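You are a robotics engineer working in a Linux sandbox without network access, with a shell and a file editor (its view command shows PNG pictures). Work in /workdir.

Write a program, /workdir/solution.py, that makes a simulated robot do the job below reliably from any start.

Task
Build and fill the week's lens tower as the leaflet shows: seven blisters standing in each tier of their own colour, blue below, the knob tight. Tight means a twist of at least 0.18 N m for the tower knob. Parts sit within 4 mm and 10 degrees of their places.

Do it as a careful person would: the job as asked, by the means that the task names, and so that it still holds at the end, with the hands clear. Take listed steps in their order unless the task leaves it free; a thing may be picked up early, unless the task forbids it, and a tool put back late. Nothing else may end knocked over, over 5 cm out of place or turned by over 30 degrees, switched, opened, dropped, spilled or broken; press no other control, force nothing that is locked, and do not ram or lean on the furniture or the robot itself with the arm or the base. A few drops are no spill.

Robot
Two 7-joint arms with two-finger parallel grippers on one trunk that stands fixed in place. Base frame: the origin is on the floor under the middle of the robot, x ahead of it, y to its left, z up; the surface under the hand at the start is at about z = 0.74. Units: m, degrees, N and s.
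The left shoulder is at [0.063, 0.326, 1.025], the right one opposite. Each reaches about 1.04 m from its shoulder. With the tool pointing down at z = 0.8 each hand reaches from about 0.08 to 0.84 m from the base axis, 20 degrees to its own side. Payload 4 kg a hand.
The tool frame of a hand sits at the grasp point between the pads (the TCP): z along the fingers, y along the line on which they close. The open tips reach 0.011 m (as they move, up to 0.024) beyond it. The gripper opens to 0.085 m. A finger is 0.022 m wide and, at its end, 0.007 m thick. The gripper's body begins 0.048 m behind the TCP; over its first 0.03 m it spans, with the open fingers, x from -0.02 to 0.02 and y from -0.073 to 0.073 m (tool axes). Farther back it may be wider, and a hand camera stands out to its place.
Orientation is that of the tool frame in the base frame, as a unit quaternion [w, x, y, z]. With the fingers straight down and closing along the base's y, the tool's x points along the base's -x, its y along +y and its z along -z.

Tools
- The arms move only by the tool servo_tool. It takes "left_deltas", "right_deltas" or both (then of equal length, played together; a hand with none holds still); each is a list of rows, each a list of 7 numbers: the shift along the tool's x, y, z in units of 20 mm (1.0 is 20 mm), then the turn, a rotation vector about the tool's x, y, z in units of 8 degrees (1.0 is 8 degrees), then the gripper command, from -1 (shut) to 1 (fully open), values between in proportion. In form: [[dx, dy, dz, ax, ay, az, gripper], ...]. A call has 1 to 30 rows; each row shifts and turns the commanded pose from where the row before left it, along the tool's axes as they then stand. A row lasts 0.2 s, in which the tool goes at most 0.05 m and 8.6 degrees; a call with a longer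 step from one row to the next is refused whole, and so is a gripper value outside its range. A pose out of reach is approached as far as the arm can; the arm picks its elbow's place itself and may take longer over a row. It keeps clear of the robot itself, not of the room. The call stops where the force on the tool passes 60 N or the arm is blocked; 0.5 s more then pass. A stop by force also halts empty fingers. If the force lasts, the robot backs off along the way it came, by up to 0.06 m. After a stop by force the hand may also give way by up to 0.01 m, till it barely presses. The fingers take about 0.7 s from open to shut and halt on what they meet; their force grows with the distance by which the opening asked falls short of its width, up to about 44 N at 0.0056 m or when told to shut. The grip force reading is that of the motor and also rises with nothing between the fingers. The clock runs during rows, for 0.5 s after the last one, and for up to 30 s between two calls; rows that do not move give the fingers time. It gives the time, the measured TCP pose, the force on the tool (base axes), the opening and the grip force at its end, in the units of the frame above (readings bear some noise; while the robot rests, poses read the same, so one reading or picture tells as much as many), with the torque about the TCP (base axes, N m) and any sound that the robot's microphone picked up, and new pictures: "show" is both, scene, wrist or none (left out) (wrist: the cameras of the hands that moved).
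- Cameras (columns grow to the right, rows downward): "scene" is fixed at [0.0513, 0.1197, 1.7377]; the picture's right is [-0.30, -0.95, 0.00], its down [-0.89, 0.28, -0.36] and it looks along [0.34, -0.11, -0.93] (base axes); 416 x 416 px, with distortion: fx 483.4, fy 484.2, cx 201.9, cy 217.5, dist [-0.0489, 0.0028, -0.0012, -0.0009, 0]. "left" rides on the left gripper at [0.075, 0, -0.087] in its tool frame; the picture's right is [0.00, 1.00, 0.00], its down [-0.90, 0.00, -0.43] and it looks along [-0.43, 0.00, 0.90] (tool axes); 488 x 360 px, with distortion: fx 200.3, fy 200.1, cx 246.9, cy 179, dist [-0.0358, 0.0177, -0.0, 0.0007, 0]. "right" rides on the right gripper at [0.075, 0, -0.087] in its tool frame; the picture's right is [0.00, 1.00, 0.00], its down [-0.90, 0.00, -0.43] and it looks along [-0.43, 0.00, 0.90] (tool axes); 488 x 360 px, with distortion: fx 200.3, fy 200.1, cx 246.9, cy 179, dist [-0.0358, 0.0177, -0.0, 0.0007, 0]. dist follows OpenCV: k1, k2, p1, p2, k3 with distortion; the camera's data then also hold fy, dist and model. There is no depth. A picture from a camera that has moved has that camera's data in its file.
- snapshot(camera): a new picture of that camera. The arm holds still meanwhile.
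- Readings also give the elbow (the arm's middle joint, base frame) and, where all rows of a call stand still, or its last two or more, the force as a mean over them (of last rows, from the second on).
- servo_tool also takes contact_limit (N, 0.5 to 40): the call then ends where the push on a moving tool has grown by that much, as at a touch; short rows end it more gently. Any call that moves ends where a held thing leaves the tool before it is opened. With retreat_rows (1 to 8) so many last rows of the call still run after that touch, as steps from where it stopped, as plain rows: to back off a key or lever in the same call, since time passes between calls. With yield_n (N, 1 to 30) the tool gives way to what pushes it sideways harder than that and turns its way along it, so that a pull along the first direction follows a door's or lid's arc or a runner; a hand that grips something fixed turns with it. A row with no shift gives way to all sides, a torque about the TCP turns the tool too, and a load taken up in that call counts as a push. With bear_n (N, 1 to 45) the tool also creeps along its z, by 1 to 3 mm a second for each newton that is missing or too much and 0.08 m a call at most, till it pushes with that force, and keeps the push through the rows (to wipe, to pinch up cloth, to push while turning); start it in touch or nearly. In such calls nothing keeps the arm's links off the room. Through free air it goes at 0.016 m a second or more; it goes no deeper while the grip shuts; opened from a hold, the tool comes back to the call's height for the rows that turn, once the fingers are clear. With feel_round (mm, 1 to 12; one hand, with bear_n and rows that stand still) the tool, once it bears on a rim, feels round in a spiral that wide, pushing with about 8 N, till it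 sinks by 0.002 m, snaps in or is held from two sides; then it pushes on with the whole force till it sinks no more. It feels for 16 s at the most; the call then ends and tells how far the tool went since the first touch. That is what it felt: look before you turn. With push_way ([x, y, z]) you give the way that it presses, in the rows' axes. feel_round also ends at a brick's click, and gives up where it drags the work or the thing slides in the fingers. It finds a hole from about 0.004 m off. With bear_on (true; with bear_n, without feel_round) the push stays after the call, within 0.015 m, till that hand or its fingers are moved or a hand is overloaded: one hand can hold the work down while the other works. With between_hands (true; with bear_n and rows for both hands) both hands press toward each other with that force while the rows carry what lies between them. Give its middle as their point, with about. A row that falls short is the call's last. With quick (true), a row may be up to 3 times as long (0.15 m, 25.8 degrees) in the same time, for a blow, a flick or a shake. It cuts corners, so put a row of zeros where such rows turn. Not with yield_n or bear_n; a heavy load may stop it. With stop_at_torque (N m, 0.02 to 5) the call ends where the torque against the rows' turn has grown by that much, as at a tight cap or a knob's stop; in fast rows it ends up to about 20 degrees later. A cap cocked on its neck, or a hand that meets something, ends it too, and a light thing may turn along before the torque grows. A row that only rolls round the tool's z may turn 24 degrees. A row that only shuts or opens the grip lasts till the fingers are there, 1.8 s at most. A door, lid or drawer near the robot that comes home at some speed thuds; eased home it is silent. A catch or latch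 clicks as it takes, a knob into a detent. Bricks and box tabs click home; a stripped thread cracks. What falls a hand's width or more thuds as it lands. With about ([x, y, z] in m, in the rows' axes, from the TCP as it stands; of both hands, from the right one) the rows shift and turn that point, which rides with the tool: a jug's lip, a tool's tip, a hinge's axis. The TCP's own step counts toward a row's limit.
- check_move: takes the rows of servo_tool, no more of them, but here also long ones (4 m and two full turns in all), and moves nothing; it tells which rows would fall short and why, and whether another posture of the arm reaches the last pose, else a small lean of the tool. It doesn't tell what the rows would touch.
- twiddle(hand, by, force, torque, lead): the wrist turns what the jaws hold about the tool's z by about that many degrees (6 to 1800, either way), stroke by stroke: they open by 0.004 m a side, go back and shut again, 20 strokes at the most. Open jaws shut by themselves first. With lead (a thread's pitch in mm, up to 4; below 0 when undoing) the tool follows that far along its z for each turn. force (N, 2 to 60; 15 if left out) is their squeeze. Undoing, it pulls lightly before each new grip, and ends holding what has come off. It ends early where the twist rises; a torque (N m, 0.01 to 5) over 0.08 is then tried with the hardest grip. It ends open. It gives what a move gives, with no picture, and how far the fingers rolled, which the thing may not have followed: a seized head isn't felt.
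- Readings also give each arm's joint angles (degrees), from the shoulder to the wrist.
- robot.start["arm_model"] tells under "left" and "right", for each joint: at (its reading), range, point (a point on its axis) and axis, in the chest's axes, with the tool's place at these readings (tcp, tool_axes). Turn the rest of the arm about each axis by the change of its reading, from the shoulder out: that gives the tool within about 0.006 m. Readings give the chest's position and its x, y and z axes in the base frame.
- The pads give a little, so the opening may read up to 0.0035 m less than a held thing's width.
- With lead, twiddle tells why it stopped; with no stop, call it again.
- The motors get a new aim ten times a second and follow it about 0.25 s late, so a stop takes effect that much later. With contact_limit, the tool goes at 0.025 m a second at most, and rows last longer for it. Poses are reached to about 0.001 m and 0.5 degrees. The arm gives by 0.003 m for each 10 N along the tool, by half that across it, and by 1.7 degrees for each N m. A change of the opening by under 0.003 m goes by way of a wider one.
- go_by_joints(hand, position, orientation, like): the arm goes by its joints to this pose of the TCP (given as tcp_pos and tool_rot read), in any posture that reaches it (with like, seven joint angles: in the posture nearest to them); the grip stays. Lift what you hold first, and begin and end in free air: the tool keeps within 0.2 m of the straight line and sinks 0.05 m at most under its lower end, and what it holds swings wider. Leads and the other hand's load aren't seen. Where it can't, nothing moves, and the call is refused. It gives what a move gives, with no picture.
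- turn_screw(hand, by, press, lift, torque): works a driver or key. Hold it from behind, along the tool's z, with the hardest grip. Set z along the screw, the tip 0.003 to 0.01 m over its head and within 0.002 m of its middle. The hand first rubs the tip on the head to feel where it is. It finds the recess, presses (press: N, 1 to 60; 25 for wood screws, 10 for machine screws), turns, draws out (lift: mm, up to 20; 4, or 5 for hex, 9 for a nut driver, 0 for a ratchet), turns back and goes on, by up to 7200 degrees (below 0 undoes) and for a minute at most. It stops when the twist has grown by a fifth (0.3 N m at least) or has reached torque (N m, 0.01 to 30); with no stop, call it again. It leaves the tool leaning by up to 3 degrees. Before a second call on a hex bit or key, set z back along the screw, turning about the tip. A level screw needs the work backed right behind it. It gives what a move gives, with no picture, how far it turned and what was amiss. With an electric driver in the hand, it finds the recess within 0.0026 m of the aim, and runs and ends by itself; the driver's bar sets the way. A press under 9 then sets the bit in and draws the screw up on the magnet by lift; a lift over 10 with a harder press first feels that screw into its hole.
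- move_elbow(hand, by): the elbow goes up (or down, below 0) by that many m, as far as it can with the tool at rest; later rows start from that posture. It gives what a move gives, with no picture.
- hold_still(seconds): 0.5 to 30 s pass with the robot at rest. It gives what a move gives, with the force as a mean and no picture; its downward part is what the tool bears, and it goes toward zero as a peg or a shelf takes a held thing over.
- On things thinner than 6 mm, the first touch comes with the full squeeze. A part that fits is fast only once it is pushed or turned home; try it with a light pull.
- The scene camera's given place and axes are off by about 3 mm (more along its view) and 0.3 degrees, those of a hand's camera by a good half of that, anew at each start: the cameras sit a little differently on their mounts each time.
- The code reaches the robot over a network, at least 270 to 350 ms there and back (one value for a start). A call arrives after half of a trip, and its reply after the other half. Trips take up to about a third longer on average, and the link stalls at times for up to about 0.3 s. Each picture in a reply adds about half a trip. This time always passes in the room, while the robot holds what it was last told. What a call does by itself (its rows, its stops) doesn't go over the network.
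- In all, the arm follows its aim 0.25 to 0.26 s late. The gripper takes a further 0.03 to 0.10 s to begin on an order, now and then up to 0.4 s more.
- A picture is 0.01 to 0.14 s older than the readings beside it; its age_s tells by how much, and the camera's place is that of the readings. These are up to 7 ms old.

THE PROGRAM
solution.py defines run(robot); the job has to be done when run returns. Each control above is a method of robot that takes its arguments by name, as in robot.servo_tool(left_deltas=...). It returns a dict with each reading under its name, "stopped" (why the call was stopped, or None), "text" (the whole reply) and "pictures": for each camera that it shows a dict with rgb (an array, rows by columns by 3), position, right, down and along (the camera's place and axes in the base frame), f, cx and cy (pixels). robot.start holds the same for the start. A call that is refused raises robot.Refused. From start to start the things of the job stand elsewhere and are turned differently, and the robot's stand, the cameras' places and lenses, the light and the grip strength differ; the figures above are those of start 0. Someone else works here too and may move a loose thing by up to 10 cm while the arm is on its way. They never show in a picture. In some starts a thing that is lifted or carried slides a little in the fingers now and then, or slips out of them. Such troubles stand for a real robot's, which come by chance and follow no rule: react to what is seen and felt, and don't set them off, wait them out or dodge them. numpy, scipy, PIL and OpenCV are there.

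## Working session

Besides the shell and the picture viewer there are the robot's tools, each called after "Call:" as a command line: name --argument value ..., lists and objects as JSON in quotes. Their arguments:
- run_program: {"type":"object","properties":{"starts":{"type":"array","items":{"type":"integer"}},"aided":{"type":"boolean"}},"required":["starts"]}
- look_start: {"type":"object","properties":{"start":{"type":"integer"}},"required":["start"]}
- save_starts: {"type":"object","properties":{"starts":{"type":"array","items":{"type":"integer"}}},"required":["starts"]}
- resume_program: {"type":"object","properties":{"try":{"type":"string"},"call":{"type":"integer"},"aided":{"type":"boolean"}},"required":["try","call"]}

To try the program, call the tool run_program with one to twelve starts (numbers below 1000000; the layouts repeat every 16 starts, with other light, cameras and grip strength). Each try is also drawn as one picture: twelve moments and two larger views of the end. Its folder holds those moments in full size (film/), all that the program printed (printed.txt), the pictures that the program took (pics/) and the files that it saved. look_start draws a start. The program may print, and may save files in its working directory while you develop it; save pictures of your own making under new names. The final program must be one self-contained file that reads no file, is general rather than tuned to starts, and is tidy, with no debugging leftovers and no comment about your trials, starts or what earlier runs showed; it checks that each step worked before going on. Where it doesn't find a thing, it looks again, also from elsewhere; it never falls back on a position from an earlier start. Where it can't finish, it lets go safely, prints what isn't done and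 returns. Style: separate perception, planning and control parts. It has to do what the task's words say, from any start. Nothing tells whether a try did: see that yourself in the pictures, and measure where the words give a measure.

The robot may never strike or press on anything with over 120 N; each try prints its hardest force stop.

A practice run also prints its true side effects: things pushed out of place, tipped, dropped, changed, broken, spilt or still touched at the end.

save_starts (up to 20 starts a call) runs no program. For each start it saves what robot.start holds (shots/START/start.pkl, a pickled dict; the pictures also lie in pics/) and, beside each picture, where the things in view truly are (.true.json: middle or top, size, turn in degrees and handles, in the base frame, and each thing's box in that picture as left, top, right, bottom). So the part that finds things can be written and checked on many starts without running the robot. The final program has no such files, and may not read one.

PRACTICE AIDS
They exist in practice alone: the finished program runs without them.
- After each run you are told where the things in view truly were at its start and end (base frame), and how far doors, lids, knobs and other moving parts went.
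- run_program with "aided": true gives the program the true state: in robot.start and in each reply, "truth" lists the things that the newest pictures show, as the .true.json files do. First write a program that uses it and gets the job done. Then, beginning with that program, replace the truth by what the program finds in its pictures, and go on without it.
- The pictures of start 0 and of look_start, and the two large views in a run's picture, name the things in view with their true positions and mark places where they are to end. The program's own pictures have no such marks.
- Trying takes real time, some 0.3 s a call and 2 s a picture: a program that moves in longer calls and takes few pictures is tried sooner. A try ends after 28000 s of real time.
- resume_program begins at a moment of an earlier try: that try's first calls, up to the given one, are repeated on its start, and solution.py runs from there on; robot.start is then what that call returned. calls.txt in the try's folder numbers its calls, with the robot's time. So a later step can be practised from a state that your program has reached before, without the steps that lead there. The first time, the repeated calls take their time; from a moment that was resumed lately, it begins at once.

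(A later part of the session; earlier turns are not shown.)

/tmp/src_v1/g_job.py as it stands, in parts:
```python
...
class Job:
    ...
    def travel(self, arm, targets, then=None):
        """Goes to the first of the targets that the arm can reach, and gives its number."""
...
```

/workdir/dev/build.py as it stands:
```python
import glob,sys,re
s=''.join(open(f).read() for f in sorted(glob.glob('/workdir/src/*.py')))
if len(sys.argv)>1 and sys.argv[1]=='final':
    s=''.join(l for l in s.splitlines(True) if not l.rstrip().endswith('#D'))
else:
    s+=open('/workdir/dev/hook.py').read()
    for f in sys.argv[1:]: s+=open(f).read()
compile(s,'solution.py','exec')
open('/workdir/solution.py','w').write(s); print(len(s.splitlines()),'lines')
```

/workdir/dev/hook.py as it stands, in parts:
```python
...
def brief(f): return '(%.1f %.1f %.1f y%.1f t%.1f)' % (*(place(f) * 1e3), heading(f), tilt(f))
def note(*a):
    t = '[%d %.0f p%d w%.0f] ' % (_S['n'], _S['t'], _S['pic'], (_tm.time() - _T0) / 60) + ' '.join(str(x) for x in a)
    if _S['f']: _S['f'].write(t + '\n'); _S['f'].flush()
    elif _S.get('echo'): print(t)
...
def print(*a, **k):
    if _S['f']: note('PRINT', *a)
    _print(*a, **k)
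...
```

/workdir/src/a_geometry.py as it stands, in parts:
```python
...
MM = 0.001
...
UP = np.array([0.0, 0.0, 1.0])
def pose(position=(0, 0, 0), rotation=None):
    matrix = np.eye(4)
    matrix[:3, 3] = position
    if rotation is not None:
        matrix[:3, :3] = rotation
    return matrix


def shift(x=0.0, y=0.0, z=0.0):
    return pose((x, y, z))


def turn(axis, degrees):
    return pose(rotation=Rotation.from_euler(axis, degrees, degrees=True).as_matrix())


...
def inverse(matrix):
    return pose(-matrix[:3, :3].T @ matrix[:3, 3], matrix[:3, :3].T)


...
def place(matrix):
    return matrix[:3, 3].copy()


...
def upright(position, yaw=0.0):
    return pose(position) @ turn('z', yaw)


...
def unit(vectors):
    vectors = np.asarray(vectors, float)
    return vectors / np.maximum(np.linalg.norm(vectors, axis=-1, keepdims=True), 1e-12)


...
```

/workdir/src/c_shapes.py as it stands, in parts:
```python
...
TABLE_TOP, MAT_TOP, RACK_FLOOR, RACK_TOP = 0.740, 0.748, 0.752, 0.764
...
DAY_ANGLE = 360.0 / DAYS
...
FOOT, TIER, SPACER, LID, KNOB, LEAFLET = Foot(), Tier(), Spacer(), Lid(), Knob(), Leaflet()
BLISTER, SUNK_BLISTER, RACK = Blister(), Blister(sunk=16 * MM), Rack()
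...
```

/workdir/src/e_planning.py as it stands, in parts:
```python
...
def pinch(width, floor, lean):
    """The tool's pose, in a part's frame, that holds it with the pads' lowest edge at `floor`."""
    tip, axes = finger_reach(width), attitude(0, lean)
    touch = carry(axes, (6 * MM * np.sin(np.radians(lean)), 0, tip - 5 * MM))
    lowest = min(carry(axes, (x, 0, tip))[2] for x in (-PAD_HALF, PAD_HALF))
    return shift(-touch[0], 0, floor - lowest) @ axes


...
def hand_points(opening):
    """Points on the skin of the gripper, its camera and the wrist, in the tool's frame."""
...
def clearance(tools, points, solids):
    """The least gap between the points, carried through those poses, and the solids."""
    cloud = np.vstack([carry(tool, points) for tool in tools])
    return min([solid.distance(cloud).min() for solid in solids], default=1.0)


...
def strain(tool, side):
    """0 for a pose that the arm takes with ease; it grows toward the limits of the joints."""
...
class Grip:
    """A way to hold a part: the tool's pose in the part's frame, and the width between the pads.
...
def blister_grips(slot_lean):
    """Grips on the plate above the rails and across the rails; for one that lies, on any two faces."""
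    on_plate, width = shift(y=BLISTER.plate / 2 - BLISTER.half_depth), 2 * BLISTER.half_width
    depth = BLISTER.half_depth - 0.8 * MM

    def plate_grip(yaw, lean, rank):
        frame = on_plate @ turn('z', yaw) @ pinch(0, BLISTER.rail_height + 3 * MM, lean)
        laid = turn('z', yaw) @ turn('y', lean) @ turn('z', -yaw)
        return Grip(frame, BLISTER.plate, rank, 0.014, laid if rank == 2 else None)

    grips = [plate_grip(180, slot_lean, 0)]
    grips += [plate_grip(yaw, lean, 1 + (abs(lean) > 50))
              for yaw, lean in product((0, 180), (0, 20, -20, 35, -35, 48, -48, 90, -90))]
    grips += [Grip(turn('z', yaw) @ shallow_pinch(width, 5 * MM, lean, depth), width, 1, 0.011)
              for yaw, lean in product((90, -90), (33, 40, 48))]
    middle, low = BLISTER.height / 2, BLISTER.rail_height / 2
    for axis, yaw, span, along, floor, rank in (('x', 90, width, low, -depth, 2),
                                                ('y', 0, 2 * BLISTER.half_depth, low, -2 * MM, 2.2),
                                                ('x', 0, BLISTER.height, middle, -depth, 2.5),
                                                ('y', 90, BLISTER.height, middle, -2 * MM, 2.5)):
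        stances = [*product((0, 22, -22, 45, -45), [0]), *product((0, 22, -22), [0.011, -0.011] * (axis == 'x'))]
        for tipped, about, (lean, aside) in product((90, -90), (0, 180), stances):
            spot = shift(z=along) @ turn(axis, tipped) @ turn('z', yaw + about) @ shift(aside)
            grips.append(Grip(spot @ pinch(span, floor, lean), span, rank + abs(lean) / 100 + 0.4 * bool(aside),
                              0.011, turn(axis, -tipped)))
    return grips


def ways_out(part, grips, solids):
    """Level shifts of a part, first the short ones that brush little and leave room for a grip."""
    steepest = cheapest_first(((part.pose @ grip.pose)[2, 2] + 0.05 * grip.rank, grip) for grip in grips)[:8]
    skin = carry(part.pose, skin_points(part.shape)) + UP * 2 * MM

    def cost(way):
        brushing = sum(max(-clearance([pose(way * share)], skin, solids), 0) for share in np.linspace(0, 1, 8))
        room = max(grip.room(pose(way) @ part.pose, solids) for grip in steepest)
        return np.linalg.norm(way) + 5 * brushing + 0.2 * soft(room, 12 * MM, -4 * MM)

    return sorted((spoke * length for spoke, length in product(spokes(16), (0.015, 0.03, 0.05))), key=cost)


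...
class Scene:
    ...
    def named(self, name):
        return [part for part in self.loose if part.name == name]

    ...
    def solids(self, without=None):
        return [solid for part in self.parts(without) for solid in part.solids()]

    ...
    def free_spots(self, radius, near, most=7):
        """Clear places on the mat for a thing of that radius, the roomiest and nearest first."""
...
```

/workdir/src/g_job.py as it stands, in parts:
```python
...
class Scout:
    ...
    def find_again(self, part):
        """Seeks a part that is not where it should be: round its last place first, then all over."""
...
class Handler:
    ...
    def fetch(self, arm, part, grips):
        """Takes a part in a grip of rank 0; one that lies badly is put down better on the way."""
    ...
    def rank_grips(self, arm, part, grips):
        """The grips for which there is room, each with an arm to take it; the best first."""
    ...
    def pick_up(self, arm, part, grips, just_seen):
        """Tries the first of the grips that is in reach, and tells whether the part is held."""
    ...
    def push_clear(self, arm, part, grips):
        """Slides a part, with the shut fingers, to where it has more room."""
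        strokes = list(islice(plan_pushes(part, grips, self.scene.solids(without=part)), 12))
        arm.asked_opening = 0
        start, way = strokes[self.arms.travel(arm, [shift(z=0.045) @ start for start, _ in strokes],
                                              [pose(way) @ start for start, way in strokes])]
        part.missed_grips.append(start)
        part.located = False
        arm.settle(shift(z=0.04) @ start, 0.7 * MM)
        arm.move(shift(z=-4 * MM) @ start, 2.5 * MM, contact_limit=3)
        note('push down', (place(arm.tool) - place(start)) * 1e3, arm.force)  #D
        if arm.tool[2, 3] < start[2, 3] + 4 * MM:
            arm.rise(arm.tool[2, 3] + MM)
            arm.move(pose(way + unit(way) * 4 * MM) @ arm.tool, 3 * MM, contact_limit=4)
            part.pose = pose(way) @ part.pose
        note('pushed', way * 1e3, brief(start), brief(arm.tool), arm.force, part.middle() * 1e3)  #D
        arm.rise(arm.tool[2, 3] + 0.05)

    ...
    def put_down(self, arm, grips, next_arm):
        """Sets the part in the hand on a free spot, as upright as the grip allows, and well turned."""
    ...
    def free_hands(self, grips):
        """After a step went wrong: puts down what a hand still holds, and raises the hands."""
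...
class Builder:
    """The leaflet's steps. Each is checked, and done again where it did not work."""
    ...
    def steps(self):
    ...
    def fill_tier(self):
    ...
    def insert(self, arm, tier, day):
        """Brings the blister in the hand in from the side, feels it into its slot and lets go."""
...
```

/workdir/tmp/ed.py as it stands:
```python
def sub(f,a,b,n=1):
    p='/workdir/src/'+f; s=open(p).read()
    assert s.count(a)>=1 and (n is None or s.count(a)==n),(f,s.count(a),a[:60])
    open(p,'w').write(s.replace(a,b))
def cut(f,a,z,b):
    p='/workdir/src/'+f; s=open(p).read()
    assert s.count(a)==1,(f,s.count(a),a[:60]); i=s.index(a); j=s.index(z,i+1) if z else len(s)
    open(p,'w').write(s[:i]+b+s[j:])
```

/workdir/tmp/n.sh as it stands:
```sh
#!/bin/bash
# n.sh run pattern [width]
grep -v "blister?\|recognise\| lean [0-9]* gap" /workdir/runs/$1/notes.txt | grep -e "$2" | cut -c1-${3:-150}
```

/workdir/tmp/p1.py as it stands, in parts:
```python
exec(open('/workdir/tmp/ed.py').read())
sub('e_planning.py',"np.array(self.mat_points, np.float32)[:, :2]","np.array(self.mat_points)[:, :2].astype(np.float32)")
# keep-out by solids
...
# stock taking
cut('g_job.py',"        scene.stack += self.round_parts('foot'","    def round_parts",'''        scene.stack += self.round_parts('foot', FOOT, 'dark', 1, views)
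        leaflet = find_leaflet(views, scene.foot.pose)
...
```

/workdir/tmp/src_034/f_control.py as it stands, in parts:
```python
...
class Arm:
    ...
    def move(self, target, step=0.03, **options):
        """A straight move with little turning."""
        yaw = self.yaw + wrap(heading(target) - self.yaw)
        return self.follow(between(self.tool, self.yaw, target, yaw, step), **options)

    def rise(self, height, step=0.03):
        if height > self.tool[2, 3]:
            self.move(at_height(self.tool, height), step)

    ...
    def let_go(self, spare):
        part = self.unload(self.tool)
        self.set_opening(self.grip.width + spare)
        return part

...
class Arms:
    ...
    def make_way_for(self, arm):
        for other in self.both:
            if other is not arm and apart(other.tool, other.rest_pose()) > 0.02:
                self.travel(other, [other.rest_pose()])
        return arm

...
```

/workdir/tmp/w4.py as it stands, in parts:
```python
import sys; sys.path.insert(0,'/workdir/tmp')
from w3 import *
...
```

```bash
cd /workdir; tmp/n.sh 036_start155 '.' 150 | grep -B6 -A6 'finds no way'; echo; tmp/n.sh 036_start157 '.' 140 | grep -v 'fallen?\|standing?\|tower\|label\|check' | tail -32
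```

```text
[105 174 p26 w3] fit mount Tier [0.9 1.  1.  1. ] [1.1 0.2 0.6] (592.9 -52.8 764.0 y25.1 t0.0)
[105 174 p26 w3] mount left [1.1 0.2 0.6] [-0.1 -0.   0. ] (592.9 -52.8 764.0 y25.1 t0.0)
[106 174 p26 w3] check left hand would fall short: row 12, 13 (row 12: joint 4 at its end (1 is at the shoulder); short by 0.005 m and 6.0 degrees; an
[106 174 p26 w3] no way left 0 (632.1 -37.5 885.1 y-154.9 t172.0)
[109 192 p26 w3] check left hand would fall short: row 26 (row 26: joint 4 at its end (1 is at the shoulder); short by 0.006 m and 3.0 degrees; anothe
[109 192 p26 w3] no way left 0 (632.1 -37.5 885.1 y-154.9 t172.0)
[109 192 p26 w3] PRINT the left arm finds no way
[114 201 p27 w3] tower blue tier share 0.91 n 181 moved [ 0.6 -0.6] 0.2 
[117 206 p28 w3] refit blister share 1.00 [ 1.5 -0.3  0. ] (475.9 65.1 752.0 y0.1 t0.0)
[117 206 p28 w3] grip blue blister right rank 0 w 2 lean 8 (477.7 62.3 808.1 y-179.9 t172.0)
[121 213 p28 w3] closed 2.3 [-0.3  1.1  0.8] [0.3 0.6 1. ]
[125 219 p29 w4]    TRUE hold blue blister [-1.1 -0.  -2.9] z 837 {'yaw': 25.0, 'tilt': 1}
[125 219 p29 w4] tower foot share 0.98 n 52 moved [0.4 0.8] -0.0 load

[748 1502 p112 w29] closed 2.4 [0.5 0.7 1. ] [0.6 0.6 0.1]
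[749 1504 p112 w30] servo_tool stopped stopped in row 6 (right hand): the held thing left the tool; the commanded pose is now the measured o
[749 1504 p112 w30] PRINT the purple blister slipped out of the right hand
[759 1523 p114 w30] Traceback (most recent call last):
  File "solution.py", line 2594, in run
    try: _run(_Proxy(robot))
         ~~~~^^^^^^^^^^^^^^^
  File "solution.py", line 2520, in run
    steps[0][1]()
    ~~~~~~~~~~~^^
  File "solution.py", line 2358, in fill_tier
    self.handler.fetch(arm, part, grips)
    ~~~~~~~~~~~~~~~~~~^^^^^^^^^^^^^^^^^^
  File "solution.py", line 2057, in fetch
    self.scout.find_again(part)
    ~~~~~~~~~~~~~~~~~~~~~^^^^^^
  File "solution.py", line 2021, in find_again
    views = self.arms.look_around(self.arm_at(spot), spot, views)
  File "solution.py", line 1850, in look_around
    views.append(arm.look())
                 ~~~~~~~~^^
  File "solution.py", line 1668, in look
    view = View(self.call('snapshot', camera=self.name)['pictures'][self.name], self.opening, self.mount)
                ~~~~~~~~~^^^^^^^^^^^^^^^^^^^^^^^^^^^^^^
  File "solution.py", line 1653, in call
    return getattr(self.robot, control)(**arguments)
           ~~~~~~~~~~~~~~~~~~~~~~~~~~~~^^^^^^^^^^^^^
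  File "solution.py", line 2543, in call
    if _S['n'] > _CAP[0] or _tm.time() - _T0 > _CAP[1]: raise RuntimeError('dev cap')
                                                        ^^^^^^^^^^^^^^^^^^^^^^^^^^^^^
RuntimeError: dev cap
[759 1523 p114 w30] end cpu 175
```

```bash
cd /workdir; for s in 151 155 156 157 158; do echo == $s; tmp/n.sh 036_start$s 'grip \|closed\|left the tool' 150 | grep -v PRINT | grep -B2 'left the tool' | grep -v '^--' | sed 's/ w[0-9]*\]/]/; s/servo_tool stopped stopped//; s/the held thing.*one//' | cut -c1-120; done; echo; tmp/n.sh 036_start156 '^\[\(5[4-9][0-9]\|6[0-3][0-9]\) ' 130 | grep 'grip \|closed\|touched\|put down\|PRINT\|TRUE lies\|no way'; echo;  tmp/n.sh 036_start157 '^\[\(4[7-9][0-9]\|5[0-9][0-9]\) ' 130 | grep 'grip \|closed\|touched\|put down\|PRINT\|TRUE lies\|no way'
```

```text
== 151
[326 619 p55] grip blue blister left rank 0 w 2 lean 8 (527.2 206.5 804.1 y-90.2 t172.0)
[333 629 p55] closed 2.3 [ 0.3 -0.4  0.5] [-0.3 -0.4  0. ]
[336 634 p55]  in row 12 (left hand):  [0.4458, 
[632 1200 p103] grip blue blister left rank 0 w 2 lean 8 (297.0 290.5 808.1 y-179.8 t172.0)
[637 1208 p103] closed 2.3 [-0.4 -0.6  1.1] [0.2 0.1 0.2]
[639 1211 p103]  in row 1 (left hand):  [0.2954,
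== 155
[368 667 p61] grip blue blister left rank 0 w 2 lean 8 (396.2 88.9 808.1 y-178.6 t172.0)
[372 673 p61] closed 2.4 [-0.3  0.2 -0.4] [0.6 0.  0.3]
[376 681 p61]  in row 1 (left hand):  [0.4904, 0
== 156
[281 513 p56] grip purple blister right rank 2.5 w 46 lean 90 (551.6 -38.1 770.4 y106.4 t180.0)
[285 521 p56] closed 45.4 [ 1.2  0.6 -0.3] [-1.  -0.2  0.1]
[288 528 p56]  in row 6 (right hand):  [0.3585, 0
[661 1220 p109] grip purple blister right rank 0 w 2 lean 0 (426.3 -165.8 806.8 y-0.7 t180.0)
[666 1228 p109] closed 2.6 [ 0.5 -0.4  1. ] [-0.8  0.2 -0.1]
[667 1230 p109]  in row 6 (right hand):  [0.3584
== 157
[485 929 p75] closed 26.9 [-1.4 -0.7  3.4] [1.6 1.1 4.8]
[500 964 p78] grip purple blister right rank 2.95 w 46 lean 90 (423.5 47.1 771.8 y173.5 t135.0)
[504 972 p78]  in row 1 (right hand):  [0.3639, 
[504 972 p78] closed 27.0 [-0.2 -0.8  0.6] [-1.7  1.3  1.4]
[517 996 p81] grip purple blister right rank 2.95 w 46 lean 90 (423.1 59.2 771.8 y-8.9 t135.0)
[521 1004 p81]  in row 1 (right hand):  [0.3639,
[581 1163 p90] grip purple blister right rank 2.95 w 46 lean 90 (429.4 83.1 771.8 y-10.4 t135.0)
[586 1172 p90] closed 46.0 [0.3 0.2 0.3] [ 0.1  0.1 -0.6]
[589 1180 p90]  in row 21 (right hand):  [0.3595
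[743 1494 p112] grip purple blister right rank 0 w 2 lean 0 (425.6 -218.2 806.8 y1.6 t180.0)
[748 1502 p112] closed 2.4 [0.5 0.7 1. ] [0.6 0.6 0.1]
[749 1504 p112]  in row 6 (right hand):  [0.3593
== 158
[54 77 p15] grip blue tier left rank 0 w 34 lean 34 (567.1 210.8 794.9 y-85.4 t146.0)
[59 86 p15] closed 32.8 [-0.5  0.5  1.2] [-0.3 -0.3 -0.3]
[62 90 p15]  in row 1 (left hand):  [0.57, 0.2121
[148 240 p35] grip blue blister left rank 0 w 2 lean 8 (426.2 213.1 808.1 y-178.7 t172.0)
[152 247 p35] closed 2.4 [-0.1  0.7 -0.5] [-0.2 -0.5  0.2]
[153 249 p35]  in row 6 (left hand):  [0.4278, 0.
[466 843 p80] closed 2.2 [ 0.6 -0.3 -0.8] [0.5 0.3 0. ]
[485 878 p84] grip blue blister left rank 3.12 w 46 lean 90 (490.2 193.5 776.9 y25.2 t112.0)
[492 888 p84]  in row 1 (left hand):  [0.491, 0.
[541 978 p91] grip blue blister left rank 0 w 2 lean 8 (478.8 275.3 804.1 y120.9 t172.0)
[545 984 p91] closed 2.7 [-0.2 -0.3  0.2] [ 0.   0.3 -0.1]
[547 987 p91]  in row 1 (left hand):  [0.4798, 0
[645 1163 p107] grip blue blister left rank 0 w 2 lean 8 (477.5 173.4 804.1 y91.0 t172.0)
[648 1168 p107] closed 2.3 [-0.4  0.8  0.8] [-0.2 -0.5  0.2]
[651 1174 p107]  in row 14 (left hand):  [0.52, 

[546 1000 p93 w18]    TRUE lies [476. -90. 752.] yaw 1.0 tilt 90 err [ 1.  -0.7  0. ]
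[548 1006 p93 w18] grip purple blister right rank 2.5 w 46 lean 90 (477.0 -90.7 770.4 y0.7 t180.0)
[552 1013 p93 w18] closed 27.0 [-0.4 -0.2  5.7] [ 0.7 -0.7  3.1]
[563 1030 p96 w18]    TRUE lies [ 477. -100.  752.] yaw 0.0 tilt 90 err [0.3 0.1 0. ]
[565 1036 p96 w18] grip purple blister right rank 2.72 w 46 lean 90 (481.4 -100.0 772.9 y179.4 t158.0)
[569 1044 p96 w19] closed 27.5 [0.7 1.7 5.1] [-0.1  1.9  2.7]
[581 1064 p99 w19]    TRUE lies [ 476. -107.  752.] yaw -2.0 tilt 90 err [ 0.3 -0.8  0. ]
[581 1064 p99 w19] PRINT there is no room to grip the purple blister
[599 1106 p102 w20]    TRUE lies [ 476. -107.  752.] yaw -1.0 tilt 90 err [ 0.4 -0.7  0. ]
[601 1114 p102 w20] grip purple blister right rank 2.5 w 46 lean 90 (476.4 -107.7 770.4 y178.8 t180.0)
[607 1123 p102 w21] closed 46.2 [0.  0.4 0. ] [ 0.2 -0.3 -0.4]
[612 1133 p102 w21] put down purple blister False (540.0 -87.0 752.0 y-0.0 t90.0) True [-1.3  0.3 -0.3] [ 0.3  0.7 -0.4]
[623 1152 p105 w22]    TRUE lies [ 537. -110.  752.] yaw 0.0 tilt 90 err [-0.1 -0.6  0. ]
[625 1158 p105 w22] grip purple blister right rank 1 w 28 lean 33 (536.9 -118.5 771.0 y-90.3 t123.0)
[629 1165 p105 w22] closed 27.8 [-0.9  0.   0.1] [ 0.8  0.5 -0.4]
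[634 1176 p105 w22] put down purple blister True (510.0 -170.0 748.0 y30.0 t0.0) True [0.2 0.8 0.1] [-0.1  0.   0.6]
[639 1185 p106 w22] grip purple blister right rank 0 w 2 lean 0 (512.5 -172.4 802.8 y-149.6 t180.0)

[477 908 p75 w15]    TRUE lies [430.  36. 752.] yaw 171.0 tilt 90 err [ 0.3 -0.1  0. ]
[481 921 p75 w15] grip purple blister left rank 2.9 w 46 lean 90 (419.4 37.4 770.4 y-7.9 t180.0)
[483 926 p75 w16] touched [1.4 0.  1.2] [-0.1  1.   0.2]
[485 929 p75 w16] closed 26.9 [-1.4 -0.7  3.4] [1.6 1.1 4.8]
[498 953 p78 w16]    TRUE lies [432.  46. 752.] yaw 172.0 tilt 90 err [0.2 0.1 0. ]
[500 964 p78 w16] grip purple blister right rank 2.95 w 46 lean 90 (423.5 47.1 771.8 y173.5 t135.0)
[504 972 p78 w17] closed 27.0 [-0.2 -0.8  0.6] [-1.7  1.3  1.4]
[515 989 p81 w17]    TRUE lies [432.  57. 752.] yaw 171.0 tilt 90 err [-0.3  0.8  0. ]
[517 996 p81 w17] grip purple blister right rank 2.95 w 46 lean 90 (423.1 59.2 771.8 y-8.9 t135.0)
[521 1004 p81 w17] closed 26.9 [-0.4 -1.4  2.8] [ 1.5 -0.2  1.2]
[534 1028 p84 w18]    TRUE lies [435.  67. 752.] yaw 171.0 tilt 90 err [-0.8 -0.5 -0. ]
[534 1028 p84 w18] PRINT there is no room to grip the purple blister
[554 1086 p87 w19]    TRUE lies [437.  75. 752.] yaw 171.0 tilt 90 err [-1.4 -1.3 -0. ]
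[558 1104 p87 w20] grip purple blister right rank 2.95 w 46 lean 90 (427.0 75.1 771.8 y170.5 t135.0)
[562 1112 p87 w20] closed 26.7 [-0.9 -0.2  3. ] [-1.4 -0.7  1.4]
[577 1148 p90 w21]    TRUE lies [439.  82. 752.] yaw 170.0 tilt 90 err [-1.  -0.5 -0. ]
[581 1163 p90 w21] grip purple blister right rank 2.95 w 46 lean 90 (429.4 83.1 771.8 y-10.4 t135.0)
[586 1172 p90 w21] closed 46.0 [0.3 0.2 0.3] [ 0.1  0.1 -0.6]
[589 1180 p90 w21] PRINT the purple blister slipped out of the right hand
```

```bash
cd /workdir; python - <<'E'
import sys; sys.path.insert(0,'/workdir/tmp')
from ed import *
cut('e_planning.py','''    middle, low = BLISTER.height / 2, BLISTER.rail_height / 2''','def ways_out','''    return grips + lying_blister_grips()


def lying_blister_grips():
    """Grips on any two faces of a blister that lies with its label up, its dome up, or on an edge."""
    width, thickness, length, body = 2 * BLISTER.half_width, 2 * BLISTER.half_depth, BLISTER.height, BLISTER.rail_height
    label_up, dome_up, ground = turn('x', 90), turn('x', -90), 0.8 * MM - BLISTER.half_depth
    flat = [(label_up, 90, width, body / 2, ground, 2), (label_up, 0, length, length / 2, ground, 2.5),
            (dome_up, 90, width, body / 2, ground, 2), (dome_up, 0, body, body / 2, ground + BLISTER.plate, 2.5)]
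    on_edge = [(turn('y', tipped), yaw, span, along, -2 * MM, rank) for tipped in (90, -90)
               for yaw, span, along, rank in ((0, thickness, body / 2, 2.2), (90, length, length / 2, 2.5))]
    choices = [*product(flat + on_edge, (0, 22, -22, 45, -45), [0]), *product(flat, (0, 22, -22), (0.011, -0.011))]
    grips = []
    for ((upward, yaw, span, along, floor, rank), lean, aside), about in product(choices, (0, 180)):
        frame = shift(z=along) @ upward @ turn('z', yaw + about) @ shift(aside) @ pinch(span, floor, lean)
        grips.append(Grip(frame, span, rank + abs(lean) / 100 + 0.4 * bool(aside), 0.011, inverse(upward)))
    return grips


''')
sub('e_planning.py','''"""Grips on the plate above the rails and across the rails; for one that lies, on any two faces."""''','''"""Grips on the plate above the rails, grips across the rails, and those for a blister that lies."""''')
sub('g_job.py','''            arm.rise(arm.tool[2, 3] + MM)
            arm.move(pose(way + unit(way) * 4 * MM) @ arm.tool, 3 * MM, contact_limit=4)''','''            arm.move(pose(way + unit(way) * 4 * MM + UP * 0.3 * MM) @ arm.tool, 3 * MM, contact_limit=6)''')
E
cat > dev/last.py <<'E'

class _Enough(BaseException): pass
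def _run(robot):
    b = Builder(robot); s = b.steps(); s[0][1](); s[1][1](); sc = b.scene; h = b.handler; tier = sc.stack[-1]
    r = np.random.default_rng(int(abs(robot.start['left_tcp_pos'][0]) * 1e4)); G = blister_grips(8); arm = b.arms.make_way_for(b.arms.both[0])
    part = sc.named('blue blister')[0]
    def drop(tip):
        h.fetch(arm, part, G); spot = sc.free_spots(0.05, place(arm.tool))[0]
        b.arms.travel(arm, sorted([upright((*spot, MAT_TOP + 0.018), y) @ tip @ inverse(arm.hold) for y in range(0, 360, 30)], key=arm.effort))
        arm.let_go(0.05); arm.rise(0.9); b.scout.find_again(part); note('LIES', part.pose[2, :3])
    def guard(f):
        try: f()
        except Trouble as t: print(t); h.free_hands(G); b.scout.find_again(part)
    def regrip():
        o = [g for a, g in h.rank_grips(arm, part, G) if a is arm and abs(g.width - BLISTER.rail_height) < 1e-6 and strain(part.pose @ g.pose, 1) < 0.5]
        if o and h.pick_up(arm, part, [o[int(r.integers(len(o)))]], True): h.put_down(arm, G, arm)
        b.scout.find_again(part)
    def push(): h.push_clear(arm, part, G); b.scout.find_again(part)
    def onto_deck():
        o = [g for a, g in h.rank_grips(arm, part, G) if a is arm and g.rank == 2.2]
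        if o and h.pick_up(arm, part, o, True):
            rest = turn('y', 90 if part.pose[2, 0] < 0 else -90) @ shift(z=-0.018)
            T = sorted([tier.pose @ turn('z', k * DAY_ANGLE + 20) @ shift(0.044, 0, TIER.deck + 0.016) @ turn('z', y) @ rest @ inverse(arm.hold) for k in range(7) for y in (60, -60)], key=arm.effort)
            T = [t for t in T if clearance([t], hand_points(0.03), sc.solids()) > 0.004]
            t = T[b.arms.travel(arm, [shift(z=0.04) @ t for t in T], T)]; arm.move(t, 3 * MM, contact_limit=3); arm.let_go(0.01); arm.rise(0.88); note('ON DECK', brief(part.pose))
    guard(lambda: drop(turn('x', 35)))
    for f in (regrip, regrip, regrip, push, push): guard(f)
    guard(lambda: drop(turn('y', 50))); guard(onto_deck)
    conf = b.confirm_blister; b.scout.calibrate = lambda *a: None
    def conf2(*a):
        if conf(*a): raise _Enough()
    b.confirm_blister = conf2
    try: b.fill_tier()
    except _Enough: print('enough')
_CAP[:] = [500, 900]
E
python dev/build.py dev/last.py
```

```text
2638 lines
```

Call:
run_program --starts '[160,161,162]' --aided true

```text
start 160: the program ran to its end; ended at 693 s after 370 calls; force stops 0; side effects: none; picture: runs/037_start160/film.png
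truly, at the start (base frame, m): tower foot middle [0.471, 0.05, 0.829], turned -90.0 degrees; blue tier middle [0.494, 0.257, 0.765], turned -38.0 degrees; spacer ring middle [0.247, 0.346, 0.761], turned 165.0 degrees; blue lens blister middle [0.376, 0.165, 0.775], turned 0.0 degrees; blue lens blister middle [0.376, 0.217, 0.775], turned 0.0 degrees; blue lens blister middle [0.376, 0.269, 0.775], turned 0.0 degrees; blue lens blister middle [0.376, 0.321, 0.775], turned 0.0 degrees; blue lens blister middle [0.296, 0.191, 0.775], turned 0.0 degrees; blue lens blister middle [0.296, 0.243, 0.775], turned 0.0 degrees; blue lens blister middle [0.296, 0.295, 0.775], turned 0.0 degrees; purple tier middle [0.496, -0.118, 0.765], turned -90.0 degrees; spacer ring middle [0.314, -0.308, 0.753], turned -132.0 degrees; purple lens blister middle [0.376, -0.065, 0.775], turned 180.0 degrees; purple lens blister middle [0.376, -0.117, 0.775], turned 180.0 degrees; purple lens blister middle [0.376, -0.169, 0.775], turned 180.0 degrees; purple lens blister middle [0.376, -0.221, 0.775], turned 180.0 degrees
truly, at the end (base frame, m): tower foot middle [0.471, 0.05, 0.829], turned -90.0 degrees; blue tier middle [0.47, 0.05, 0.781], turned -38.0 degrees; spacer ring middle [0.247, 0.346, 0.761], turned 165.0 degrees; blue lens blister middle [0.376, 0.165, 0.775], turned 0.0 degrees; blue lens blister middle [0.376, 0.217, 0.775], turned 0.0 degrees; blue lens blister middle [0.376, 0.269, 0.775], turned 0.0 degrees; blue lens blister middle [0.376, 0.321, 0.775], turned 0.0 degrees; blue lens blister middle [0.522, 0.236, 0.771], turned 1.0 degrees; blue lens blister middle [0.296, 0.243, 0.775], turned 0.0 degrees; blue lens blister middle [0.296, 0.295, 0.775], turned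 0.0 degrees; purple tier middle [0.496, -0.118, 0.765], turned -90.0 degrees; spacer ring middle [0.314, -0.308, 0.753], turned -132.0 degrees; purple lens blister middle [0.376, -0.065, 0.775], turned -180.0 degrees; purple lens blister middle [0.376, -0.117, 0.775], turned -180.0 degrees; purple lens blister middle [0.376, -0.169, 0.775], turned -180.0 degrees; purple lens blister middle [0.376, -0.221, 0.775], turned -180.0 degrees
the left arm finds no way
the blue blister slipped out of the left hand
the blue blister slipped out of the left hand
 call
    if _S['n'] > _CAP[0] or _tm.time() - _T0 > _CAP[1]: raise RuntimeError('dev cap')
                                                        ^^^^^^^^^^^^^^^^^^^^^^^^^^^^^
RuntimeError: dev cap

start 161: the program ran to its end; ended at 546 s after 280 calls; force stops 1, the hardest at 60 N; side effects: none; picture: runs/037_start161/film.png
truly, at the start (base frame, m): tower foot middle [0.471, 0.05, 0.829], turned -90.0 degrees; blue tier middle [0.496, 0.218, 0.765], turned -90.0 degrees; spacer ring middle [0.531, 0.33, 0.761], turned -90.0 degrees; blue lens blister middle [0.376, 0.165, 0.775], turned 0.0 degrees; blue lens blister middle [0.376, 0.217, 0.775], turned 0.0 degrees; blue lens blister middle [0.376, 0.269, 0.775], turned 0.0 degrees; blue lens blister middle [0.376, 0.321, 0.775], turned 0.0 degrees; blue lens blister middle [0.296, 0.191, 0.775], turned 0.0 degrees; blue lens blister middle [0.296, 0.243, 0.775], turned 0.0 degrees; blue lens blister middle [0.296, 0.295, 0.775], turned 0.0 degrees; purple tier middle [0.474, -0.131, 0.765], turned -95.0 degrees; spacer ring middle [0.473, -0.261, 0.761], turned -20.0 degrees; purple lens blister middle [0.376, -0.065, 0.775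], turned 180.0 degrees; purple lens blister middle [0.376, -0.117, 0.775], turned 180.0 degrees; purple lens blister middle [0.376, -0.169, 0.775], turned 180.0 degrees; purple lens blister middle [0.376, -0.221, 0.775], turned 180.0 degrees
truly, at the end (base frame, m): tower foot middle [0.471, 0.05, 0.829], turned -90.0 degrees; blue tier middle [0.471, 0.05, 0.781], turned -89.0 degrees; spacer ring middle [0.531, 0.33, 0.761], turned -90.0 degrees; blue lens blister middle [0.507, 0.034, 0.791], turned -25.0 degrees; blue lens blister middle [0.376, 0.217, 0.775], turned 0.0 degrees; blue lens blister middle [0.376, 0.269, 0.775], turned 0.0 degrees; blue lens blister middle [0.376, 0.321, 0.775], turned 0.0 degrees; blue lens blister middle [0.296, 0.191, 0.775], turned 0.0 degrees; blue lens blister middle [0.296, 0.243, 0.775], turned 0.0 degrees; blue lens blister middle [0.296, 0.295, 0.775], turned 0.0 degrees; purple tier middle [0.474, -0.131, 0.765], turned -95.0 degrees; spacer ring middle [0.473, -0.261, 0.761], turned -20.0 degrees; purple lens blister middle [0.376, -0.065, 0.775], turned -180.0 degrees; purple lens blister middle [0.376, -0.117, 0.775], turned -180.0 degrees; purple lens blister middle [0.376, -0.169, 0.775], turned -180.0 degrees; purple lens blister middle [0.376, -0.221, 0.775], turned -180.0 degrees
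there is no room to grip the blue blister
the left arm did not arrive (stopped in row 23 (left hand): the force on the tool passed its limit at 60 N (the readings are from after the stop); the commanded pose is now the measured one)
enough

start 162: the program ran to its end; ended at 680 s after 352 calls; force stops 0; side effects: none; picture: runs/037_start162/film.png
truly, at the start (base frame, m): tower foot middle [0.531, 0.0, 0.829], turned -90.0 degrees; blue tier middle [0.567, 0.184, 0.765], turned 94.0 degrees; spacer ring middle [0.59, 0.28, 0.761], turned -90.0 degrees; blue lens blister middle [0.435, 0.115, 0.775], turned 0.0 degrees; blue lens blister middle [0.435, 0.167, 0.775], turned 0.0 degrees; blue lens blister middle [0.435, 0.219, 0.775], turned 0.0 degrees; blue lens blister middle [0.435, 0.271, 0.775], turned 0.0 degrees; blue lens blister middle [0.355, 0.14, 0.775], turned 0.0 degrees; blue lens blister middle [0.355, 0.192, 0.775], turned 0.0 degrees; blue lens blister middle [0.355, 0.244, 0.775], turned 0.0 degrees; purple tier middle [0.596, -0.361, 0.762], turned -107.0 degrees; spacer ring middle [0.399, -0.333, 0.757], turned 56.0 degrees; purple lens blister middle [0.436, -0.115, 0.775], turned -180.0 degrees; purple lens blister middle [0.436, -0.167, 0.775], turned -180.0 degrees; purple lens blister middle [0.436, -0.219, 0.775], turned -180.0 degrees; purple lens blister middle [0.436, -0.271, 0.775], turned -180.0 degrees
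truly, at the end (base frame, m): tower foot middle [0.531, -0.001, 0.829], turned -90.0 degrees; blue tier middle [0.531, -0.001, 0.781], turned 65.0 degrees; spacer ring middle [0.59, 0.28, 0.761], turned -90.0 degrees; blue lens blister middle [0.567, -0.018, 0.791], turned -25.0 degrees; blue lens blister middle [0.435, 0.166, 0.775], turned 0.0 degrees; blue lens blister middle [0.435, 0.218, 0.775], turned 0.0 degrees; blue lens blister middle [0.435, 0.27, 0.775], turned 0.0 degrees; blue lens blister middle [0.356, 0.14, 0.775], turned 0.0 degrees; blue lens blister middle [0.355, 0.192, 0.775], turned 0.0 degrees; blue lens blister middle [0.355, 0.244, 0.775], turned 0.0 degrees; purple tier middle [0.596, -0.361, 0.762], turned -107.0 degrees; spacer ring middle [0.399, -0.333, 0.757], turned 56.0 degrees; purple lens blister middle [0.436, -0.116, 0.775], turned -180.0 degrees; purple lens blister middle [0.436, -0.168, 0.775], turned -180.0 degrees; purple lens blister middle [0.436, -0.22, 0.775], turned -180.0 degrees; purple lens blister middle [0.436, -0.272, 0.775], turned -180.0 degrees
the left arm finds no way
 call
    if _S['n'] > _CAP[0] or _tm.time() - _T0 > _CAP[1]: raise RuntimeError('dev cap')
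                                                        ^^^^^^^^^^^^^^^^^^^^^^^^^^^^^
RuntimeError: dev cap
```

```bash
cd /workdir; for s in 160 161 162; do echo == $s; tmp/n.sh 037_start$s 'grip \|closed\|touched\|put down\|PRINT\|TRUE lies\|push\|LIES\|ON DECK\|limit\|on tier' 150 | sed 's/ w[0-9]*\]/]/; s/blue blister //' | tail -n +5 | cut -c1-128 | grep -v 'on tier? 0.[0-4]' > tmp/o$s.txt; done; cat tmp/o161.txt; echo; tail -32 tmp/o160.txt | cut -c1-100; echo;  grep -A20 "ON DECK" tmp/o162.txt | cut -c1-100
```

```text
== 160
== 161
== 162
[93 147 p21]    TRUE lies [490. 192. 752.] yaw -1.0 tilt 90 err [ 0.6 -0.6 -0. ]
[93 147 p21] LIES [ 0.  1. -0.]
[95 154 p21] grip left rank 2.9 w 28 lean 90 (501.7 200.5 775.0 y179.4 t180.0)
[98 160 p21] closed 26.6 [0.  0.3 1.3] [-0.4  0.6 -0.2]
[103 171 p21] put down False (525.0 273.0 752.0 y-0.0 t90.0) True [ 0.2  1.  -0. ] [ 0.9 -0.1  0.5]
[114 189 p24]    TRUE lies [524. 251. 752.] yaw 0.0 tilt 90 err [ 1.9 -0.5 -0. ]
[116 197 p24] grip left rank 2.9 w 28 lean 90 (536.9 259.8 775.0 y-179.9 t180.0)
[119 203 p24] closed 27.1 [-0.6  1.   0.7] [ 0.2  0.  -0. ]
[124 214 p24] put down False (544.9 201.5 752.0 y-60.0 t90.0) True [-0.1 -0.1 -0.1] [0.  0.7 0.2]
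[136 234 p27]    TRUE lies [523. 190. 752.] yaw -60.0 tilt 90 err [1.3 0.1 1.5]
[139 248 p27] grip left rank 2.95 w 28 lean 90 (525.0 204.3 777.1 y-59.9 t130.9)
[142 254 p27] closed 0.1 [-3.2  1.3  5.4] [ 1.6 -0.1  2.4]
[153 271 p30]    TRUE lies [535. 197. 752.] yaw -66.0 tilt 90 err [ 1.  -0.7  0. ]
[158 292 p30] push down [-0.1  0.7  0.4] [ 0.2 -0.9  0. ]
[159 294 p30] pushed [ -2.9 -14.7   0. ] (543.5 233.5 772.3 y-101.3 t180.0) (540.4 215.3 772.5 y-101.2 t179.7) [-0.6  2.8  2.2] 
[169 309 p33]    TRUE lies [536. 187. 752.] yaw -77.0 tilt 90 err [ 1.1 -0.7 -0. ]
[177 333 p33] push down [-0.7 -1.   0.2] [ 0.2 -0.5 -0.1]
[178 335 p33] pushed [ -2.9 -14.7   0. ] (544.1 221.6 772.3 y-101.3 t180.0) (540.0 202.0 772.6 y-101.3 t179.9) [-0.2 -0.2  0.3] 
[188 350 p36]    TRUE lies [536. 175. 752.] yaw -86.0 tilt 90 err [1.2 0.1 0. ]
[197 364 p39]    TRUE lies [536. 175. 752.] yaw -86.0 tilt 90 err [1.1 0.1 0. ]
[197 364 p39] PRINT there is no room to grip the blue blister
[201 380 p39] push down [ 1.1 -0.   0.2] [0.3 0.4 0.4]
[202 382 p39] pushed [ -2.9 -14.7   0. ] (543.4 206.4 772.3 y-101.3 t180.0) (540.8 188.2 772.5 y-101.2 t180.0) [ 0.  -1.   0.2] 
[212 398 p42]    TRUE lies [535. 163. 752.] yaw -93.0 tilt 90 err [ 1.  -0.1  0. ]
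[214 407 p42] grip left rank 1 w 28 lean 48 (529.9 163.3 773.9 y177.1 t138.0)
[218 414 p42] closed 28.0 [-0.2  0.   0.2] [-0.6  0.2  0.4]
[223 427 p42] put down True (480.0 205.0 748.0 y-60.0 t0.0) True [0.7 0.4 0.9] [-0.1 -0.2  0.2]
[230 455 p43] grip left rank 0 w 2 lean 8 (479.7 202.4 804.1 y120.2 t172.0)
[234 462 p43] closed 2.2 [0.5 0.  0.5] [-0.   0.4  0.7]
[237 471 p43] servo_tool stopped stopped in row 23 (left hand): the force on the tool passed its limit at 60 N (the readings are
[237 471 p43] PRINT the left arm did not arrive (stopped in row 23 (left hand): the force on the tool passed its limit at 60 N (
[242 482 p43] put down True (525.0 250.0 748.0 y-90.0 t0.0) True [-0.2  0.1 -0.4] [ 0.2 -0.8  0.5]
[254 500 p46]    TRUE lies [523. 250. 771.] yaw -90.0 tilt 0 err [ 1.3 -0.3  0. ]
[263 520 p48] grip left rank 0 w 2 lean 8 (521.6 248.0 804.1 y90.9 t172.0)
[267 527 p48] closed 2.3 [ 0.5 -0.3  0.2] [ 0.4 -0.7  0.5]
[280 545 p50] PRINT enough

[161 287 p30]    TRUE lies [478. 282. 752.] yaw -150.0 tilt 90 err [ 0.7 -0.8  0. ]
[168 305 p30] push down [-0.3  0.9  0.1] [-0.4  0.5  0.3]
[169 307 p30] pushed [ -2.9 -14.7   0. ] (486.9 322.4 772.3 y-101.3 t180.0) (483.4 304.1 773.0 y-101
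[179 322 p33]    TRUE lies [477. 270. 752.] yaw -140.0 tilt 90 err [ 0.6 -0.4 -0. ]
[184 344 p33] push down [-0.4 -0.9  0.1] [-0.5 -0.5  0.4]
[185 346 p33] pushed [ -2.9 -14.7   0. ] (485.4 308.8 772.3 y-101.3 t180.0) (481.2 289.5 773.2 y-101
[195 361 p36]    TRUE lies [472. 261. 752.] yaw -124.0 tilt 90 err [ 0.4 -0.7  0. ]
[204 376 p39]    TRUE lies [472. 261. 752.] yaw -124.0 tilt 90 err [ 0.4 -0.6  0. ]
[206 384 p39] grip left rank 2.22 w 28 lean 112 (484.2 252.4 775.0 y145.6 t158.0)
[209 390 p39] closed 28.3 [1.6 0.8 3.1] [ 0.1  0.4 -0.3]
[214 402 p39] put down False (499.9 261.5 752.0 y-60.0 t90.0) True [-1.8  1.1  0.1] [ 0.  -0.6  1.1]
[225 420 p42]    TRUE lies [477. 252. 752.] yaw -60.0 tilt 90 err [ 0.6 -1.2  0. ]
[227 430 p42] grip left rank 1 w 28 lean 48 (472.3 247.8 773.9 y-150.2 t138.0)
[233 439 p42] closed 27.8 [ 0.1 -0.2 -1. ] [-0.3 -0.6  0.7]
[238 450 p42] put down True (480.0 250.0 748.0 y-60.0 t0.0) True [ 1.4 -0.4  1.1] [1.  0.5 0.3]
[264 461 p42] PRINT the left arm finds no way
[276 506 p45]    TRUE lies [436. 255. 752.] yaw -106.0 tilt 90 err [ 0.1 -1.6  0. ]
[291 541 p49]    TRUE lies [436. 255. 752.] yaw -106.0 tilt 90 err [ 0.1 -1.4 -0. ]
[293 548 p49] grip left rank 2.22 w 28 lean 112 (449.8 249.8 775.0 y164.3 t158.0)
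[298 557 p49] closed 27.7 [0.1 0.4 0.3] [ 0.1 -0.3  0. ]
[301 563 p49] PRINT the slipped out of the left hand
[315 588 p53]    TRUE lies [448. 250. 752.] yaw -96.0 tilt 90 err [-0. -1.  0.]
[317 596 p53] grip left rank 2.22 w 28 lean 112 (462.1 247.5 775.0 y174.0 t158.0)
[324 607 p53] closed 27.8 [ 1.  -0.1 -0.7] [-0.4  0.2  0.9]
[329 619 p53] put down False (525.0 273.0 752.0 y-0.0 t90.0) True [ 0.8 -1.1 -0.8] [ 0.5 -0.2  0.8]
[340 635 p56]    TRUE lies [525. 250. 752.] yaw -1.0 tilt 90 err [ 0.2 -1.1 -0. ]
[343 647 p56] grip left rank 1 w 28 lean 40 (525.1 241.5 772.5 y-90.6 t130.0)
[348 656 p56] closed 28.1 [-0.1  0.2  1.1] [0.5 0.  0.3]
[353 666 p56] put down True (525.0 235.0 748.0 y-0.0 t0.0) True [-1.2  0.3  0.6] [-0.2 -0.2  0.4]
[358 675 p57] grip left rank 0 w 2 lean 8 (525.6 233.9 804.1 y-179.0 t172.0)
[365 685 p57] closed 2.3 [0.3 0.4 1.1] [ 0.9 -1.1  0.6]
[366 687 p57] PRINT the slipped out of the left hand
```

```bash
cd /workdir && ls && ls src dev tmp | head -150 && wc -l src/*.py
```

```text
dev
pics
runs
shots
solution.py
src
start0
tmp
dev:
build.py
cases.py
cramp.py
deck.py
deck2.py
drop.py
e1.py
e2.py
e3.py
e4.py
e5.py
e6.py
e7.py
e8.py
e9.py
env.py
flip.py
hand.py
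hook.py
last.py
lib0.py
lib1.py
mkres.py
odd.py
ondeck.py
regress.py
res.py
verify.py
vis.py
which.py

src:
a_geometry.py
b_views.py
c_shapes.py
d_search.py
d_stray.py
e_planning.py
f_control.py
g_job.py

tmp:
014_start5.pkl
014_start9.pkl
a.png
b.png
bad.pkl
bad0.pkl
c1.py
c126.pkl
cases.pkl
crop.py
d1.py
d2.py
d3.py
dk.py
dk2.py
dk3.py
dk4.py
e1.py
e2.py
e3.py
e4.py
e5.py
e6.py
ed.py
f1.py
final_030.py
g1.py
g2.py
g3.py
g4.py
k1.py
k2.py
lf.py
m1.py
m10.py
m2.py
m3.py
m4.py
m5.py
m6.py
m7.py
m8.py
m9.py
mc.py
mc2.py
mont.png
mont.py
n.sh
o1.txt
o160.txt
o161.txt
o162.txt
o2.txt
p.py
p1.py
p2.py
p3.py
p4.py
p5.py
p6.py
q1.py
q2.py
q3.py
q4.py
q5.py
r1.py
r2.py
r3.py
r4.py
r5.py
reg.txt
s0.png
s1.py
sheet.py
slips.py
src_027
src_030
src_034
st.py
t.py
t1.py
t2.py
t3.py
t4.py
t5.py
t6.py
t7.py
t8.py
tab.py
v1.py
v2.py
w1.py
w2.py
w3.py
w4.py
   185 src/a_geometry.py
   273 src/b_views.py
   297 src/c_shapes.py
   216 src/d_search.py
   315 src/d_stray.py
   343 src/e_planning.py
   228 src/f_control.py
   674 src/g_job.py
  2531 total
```

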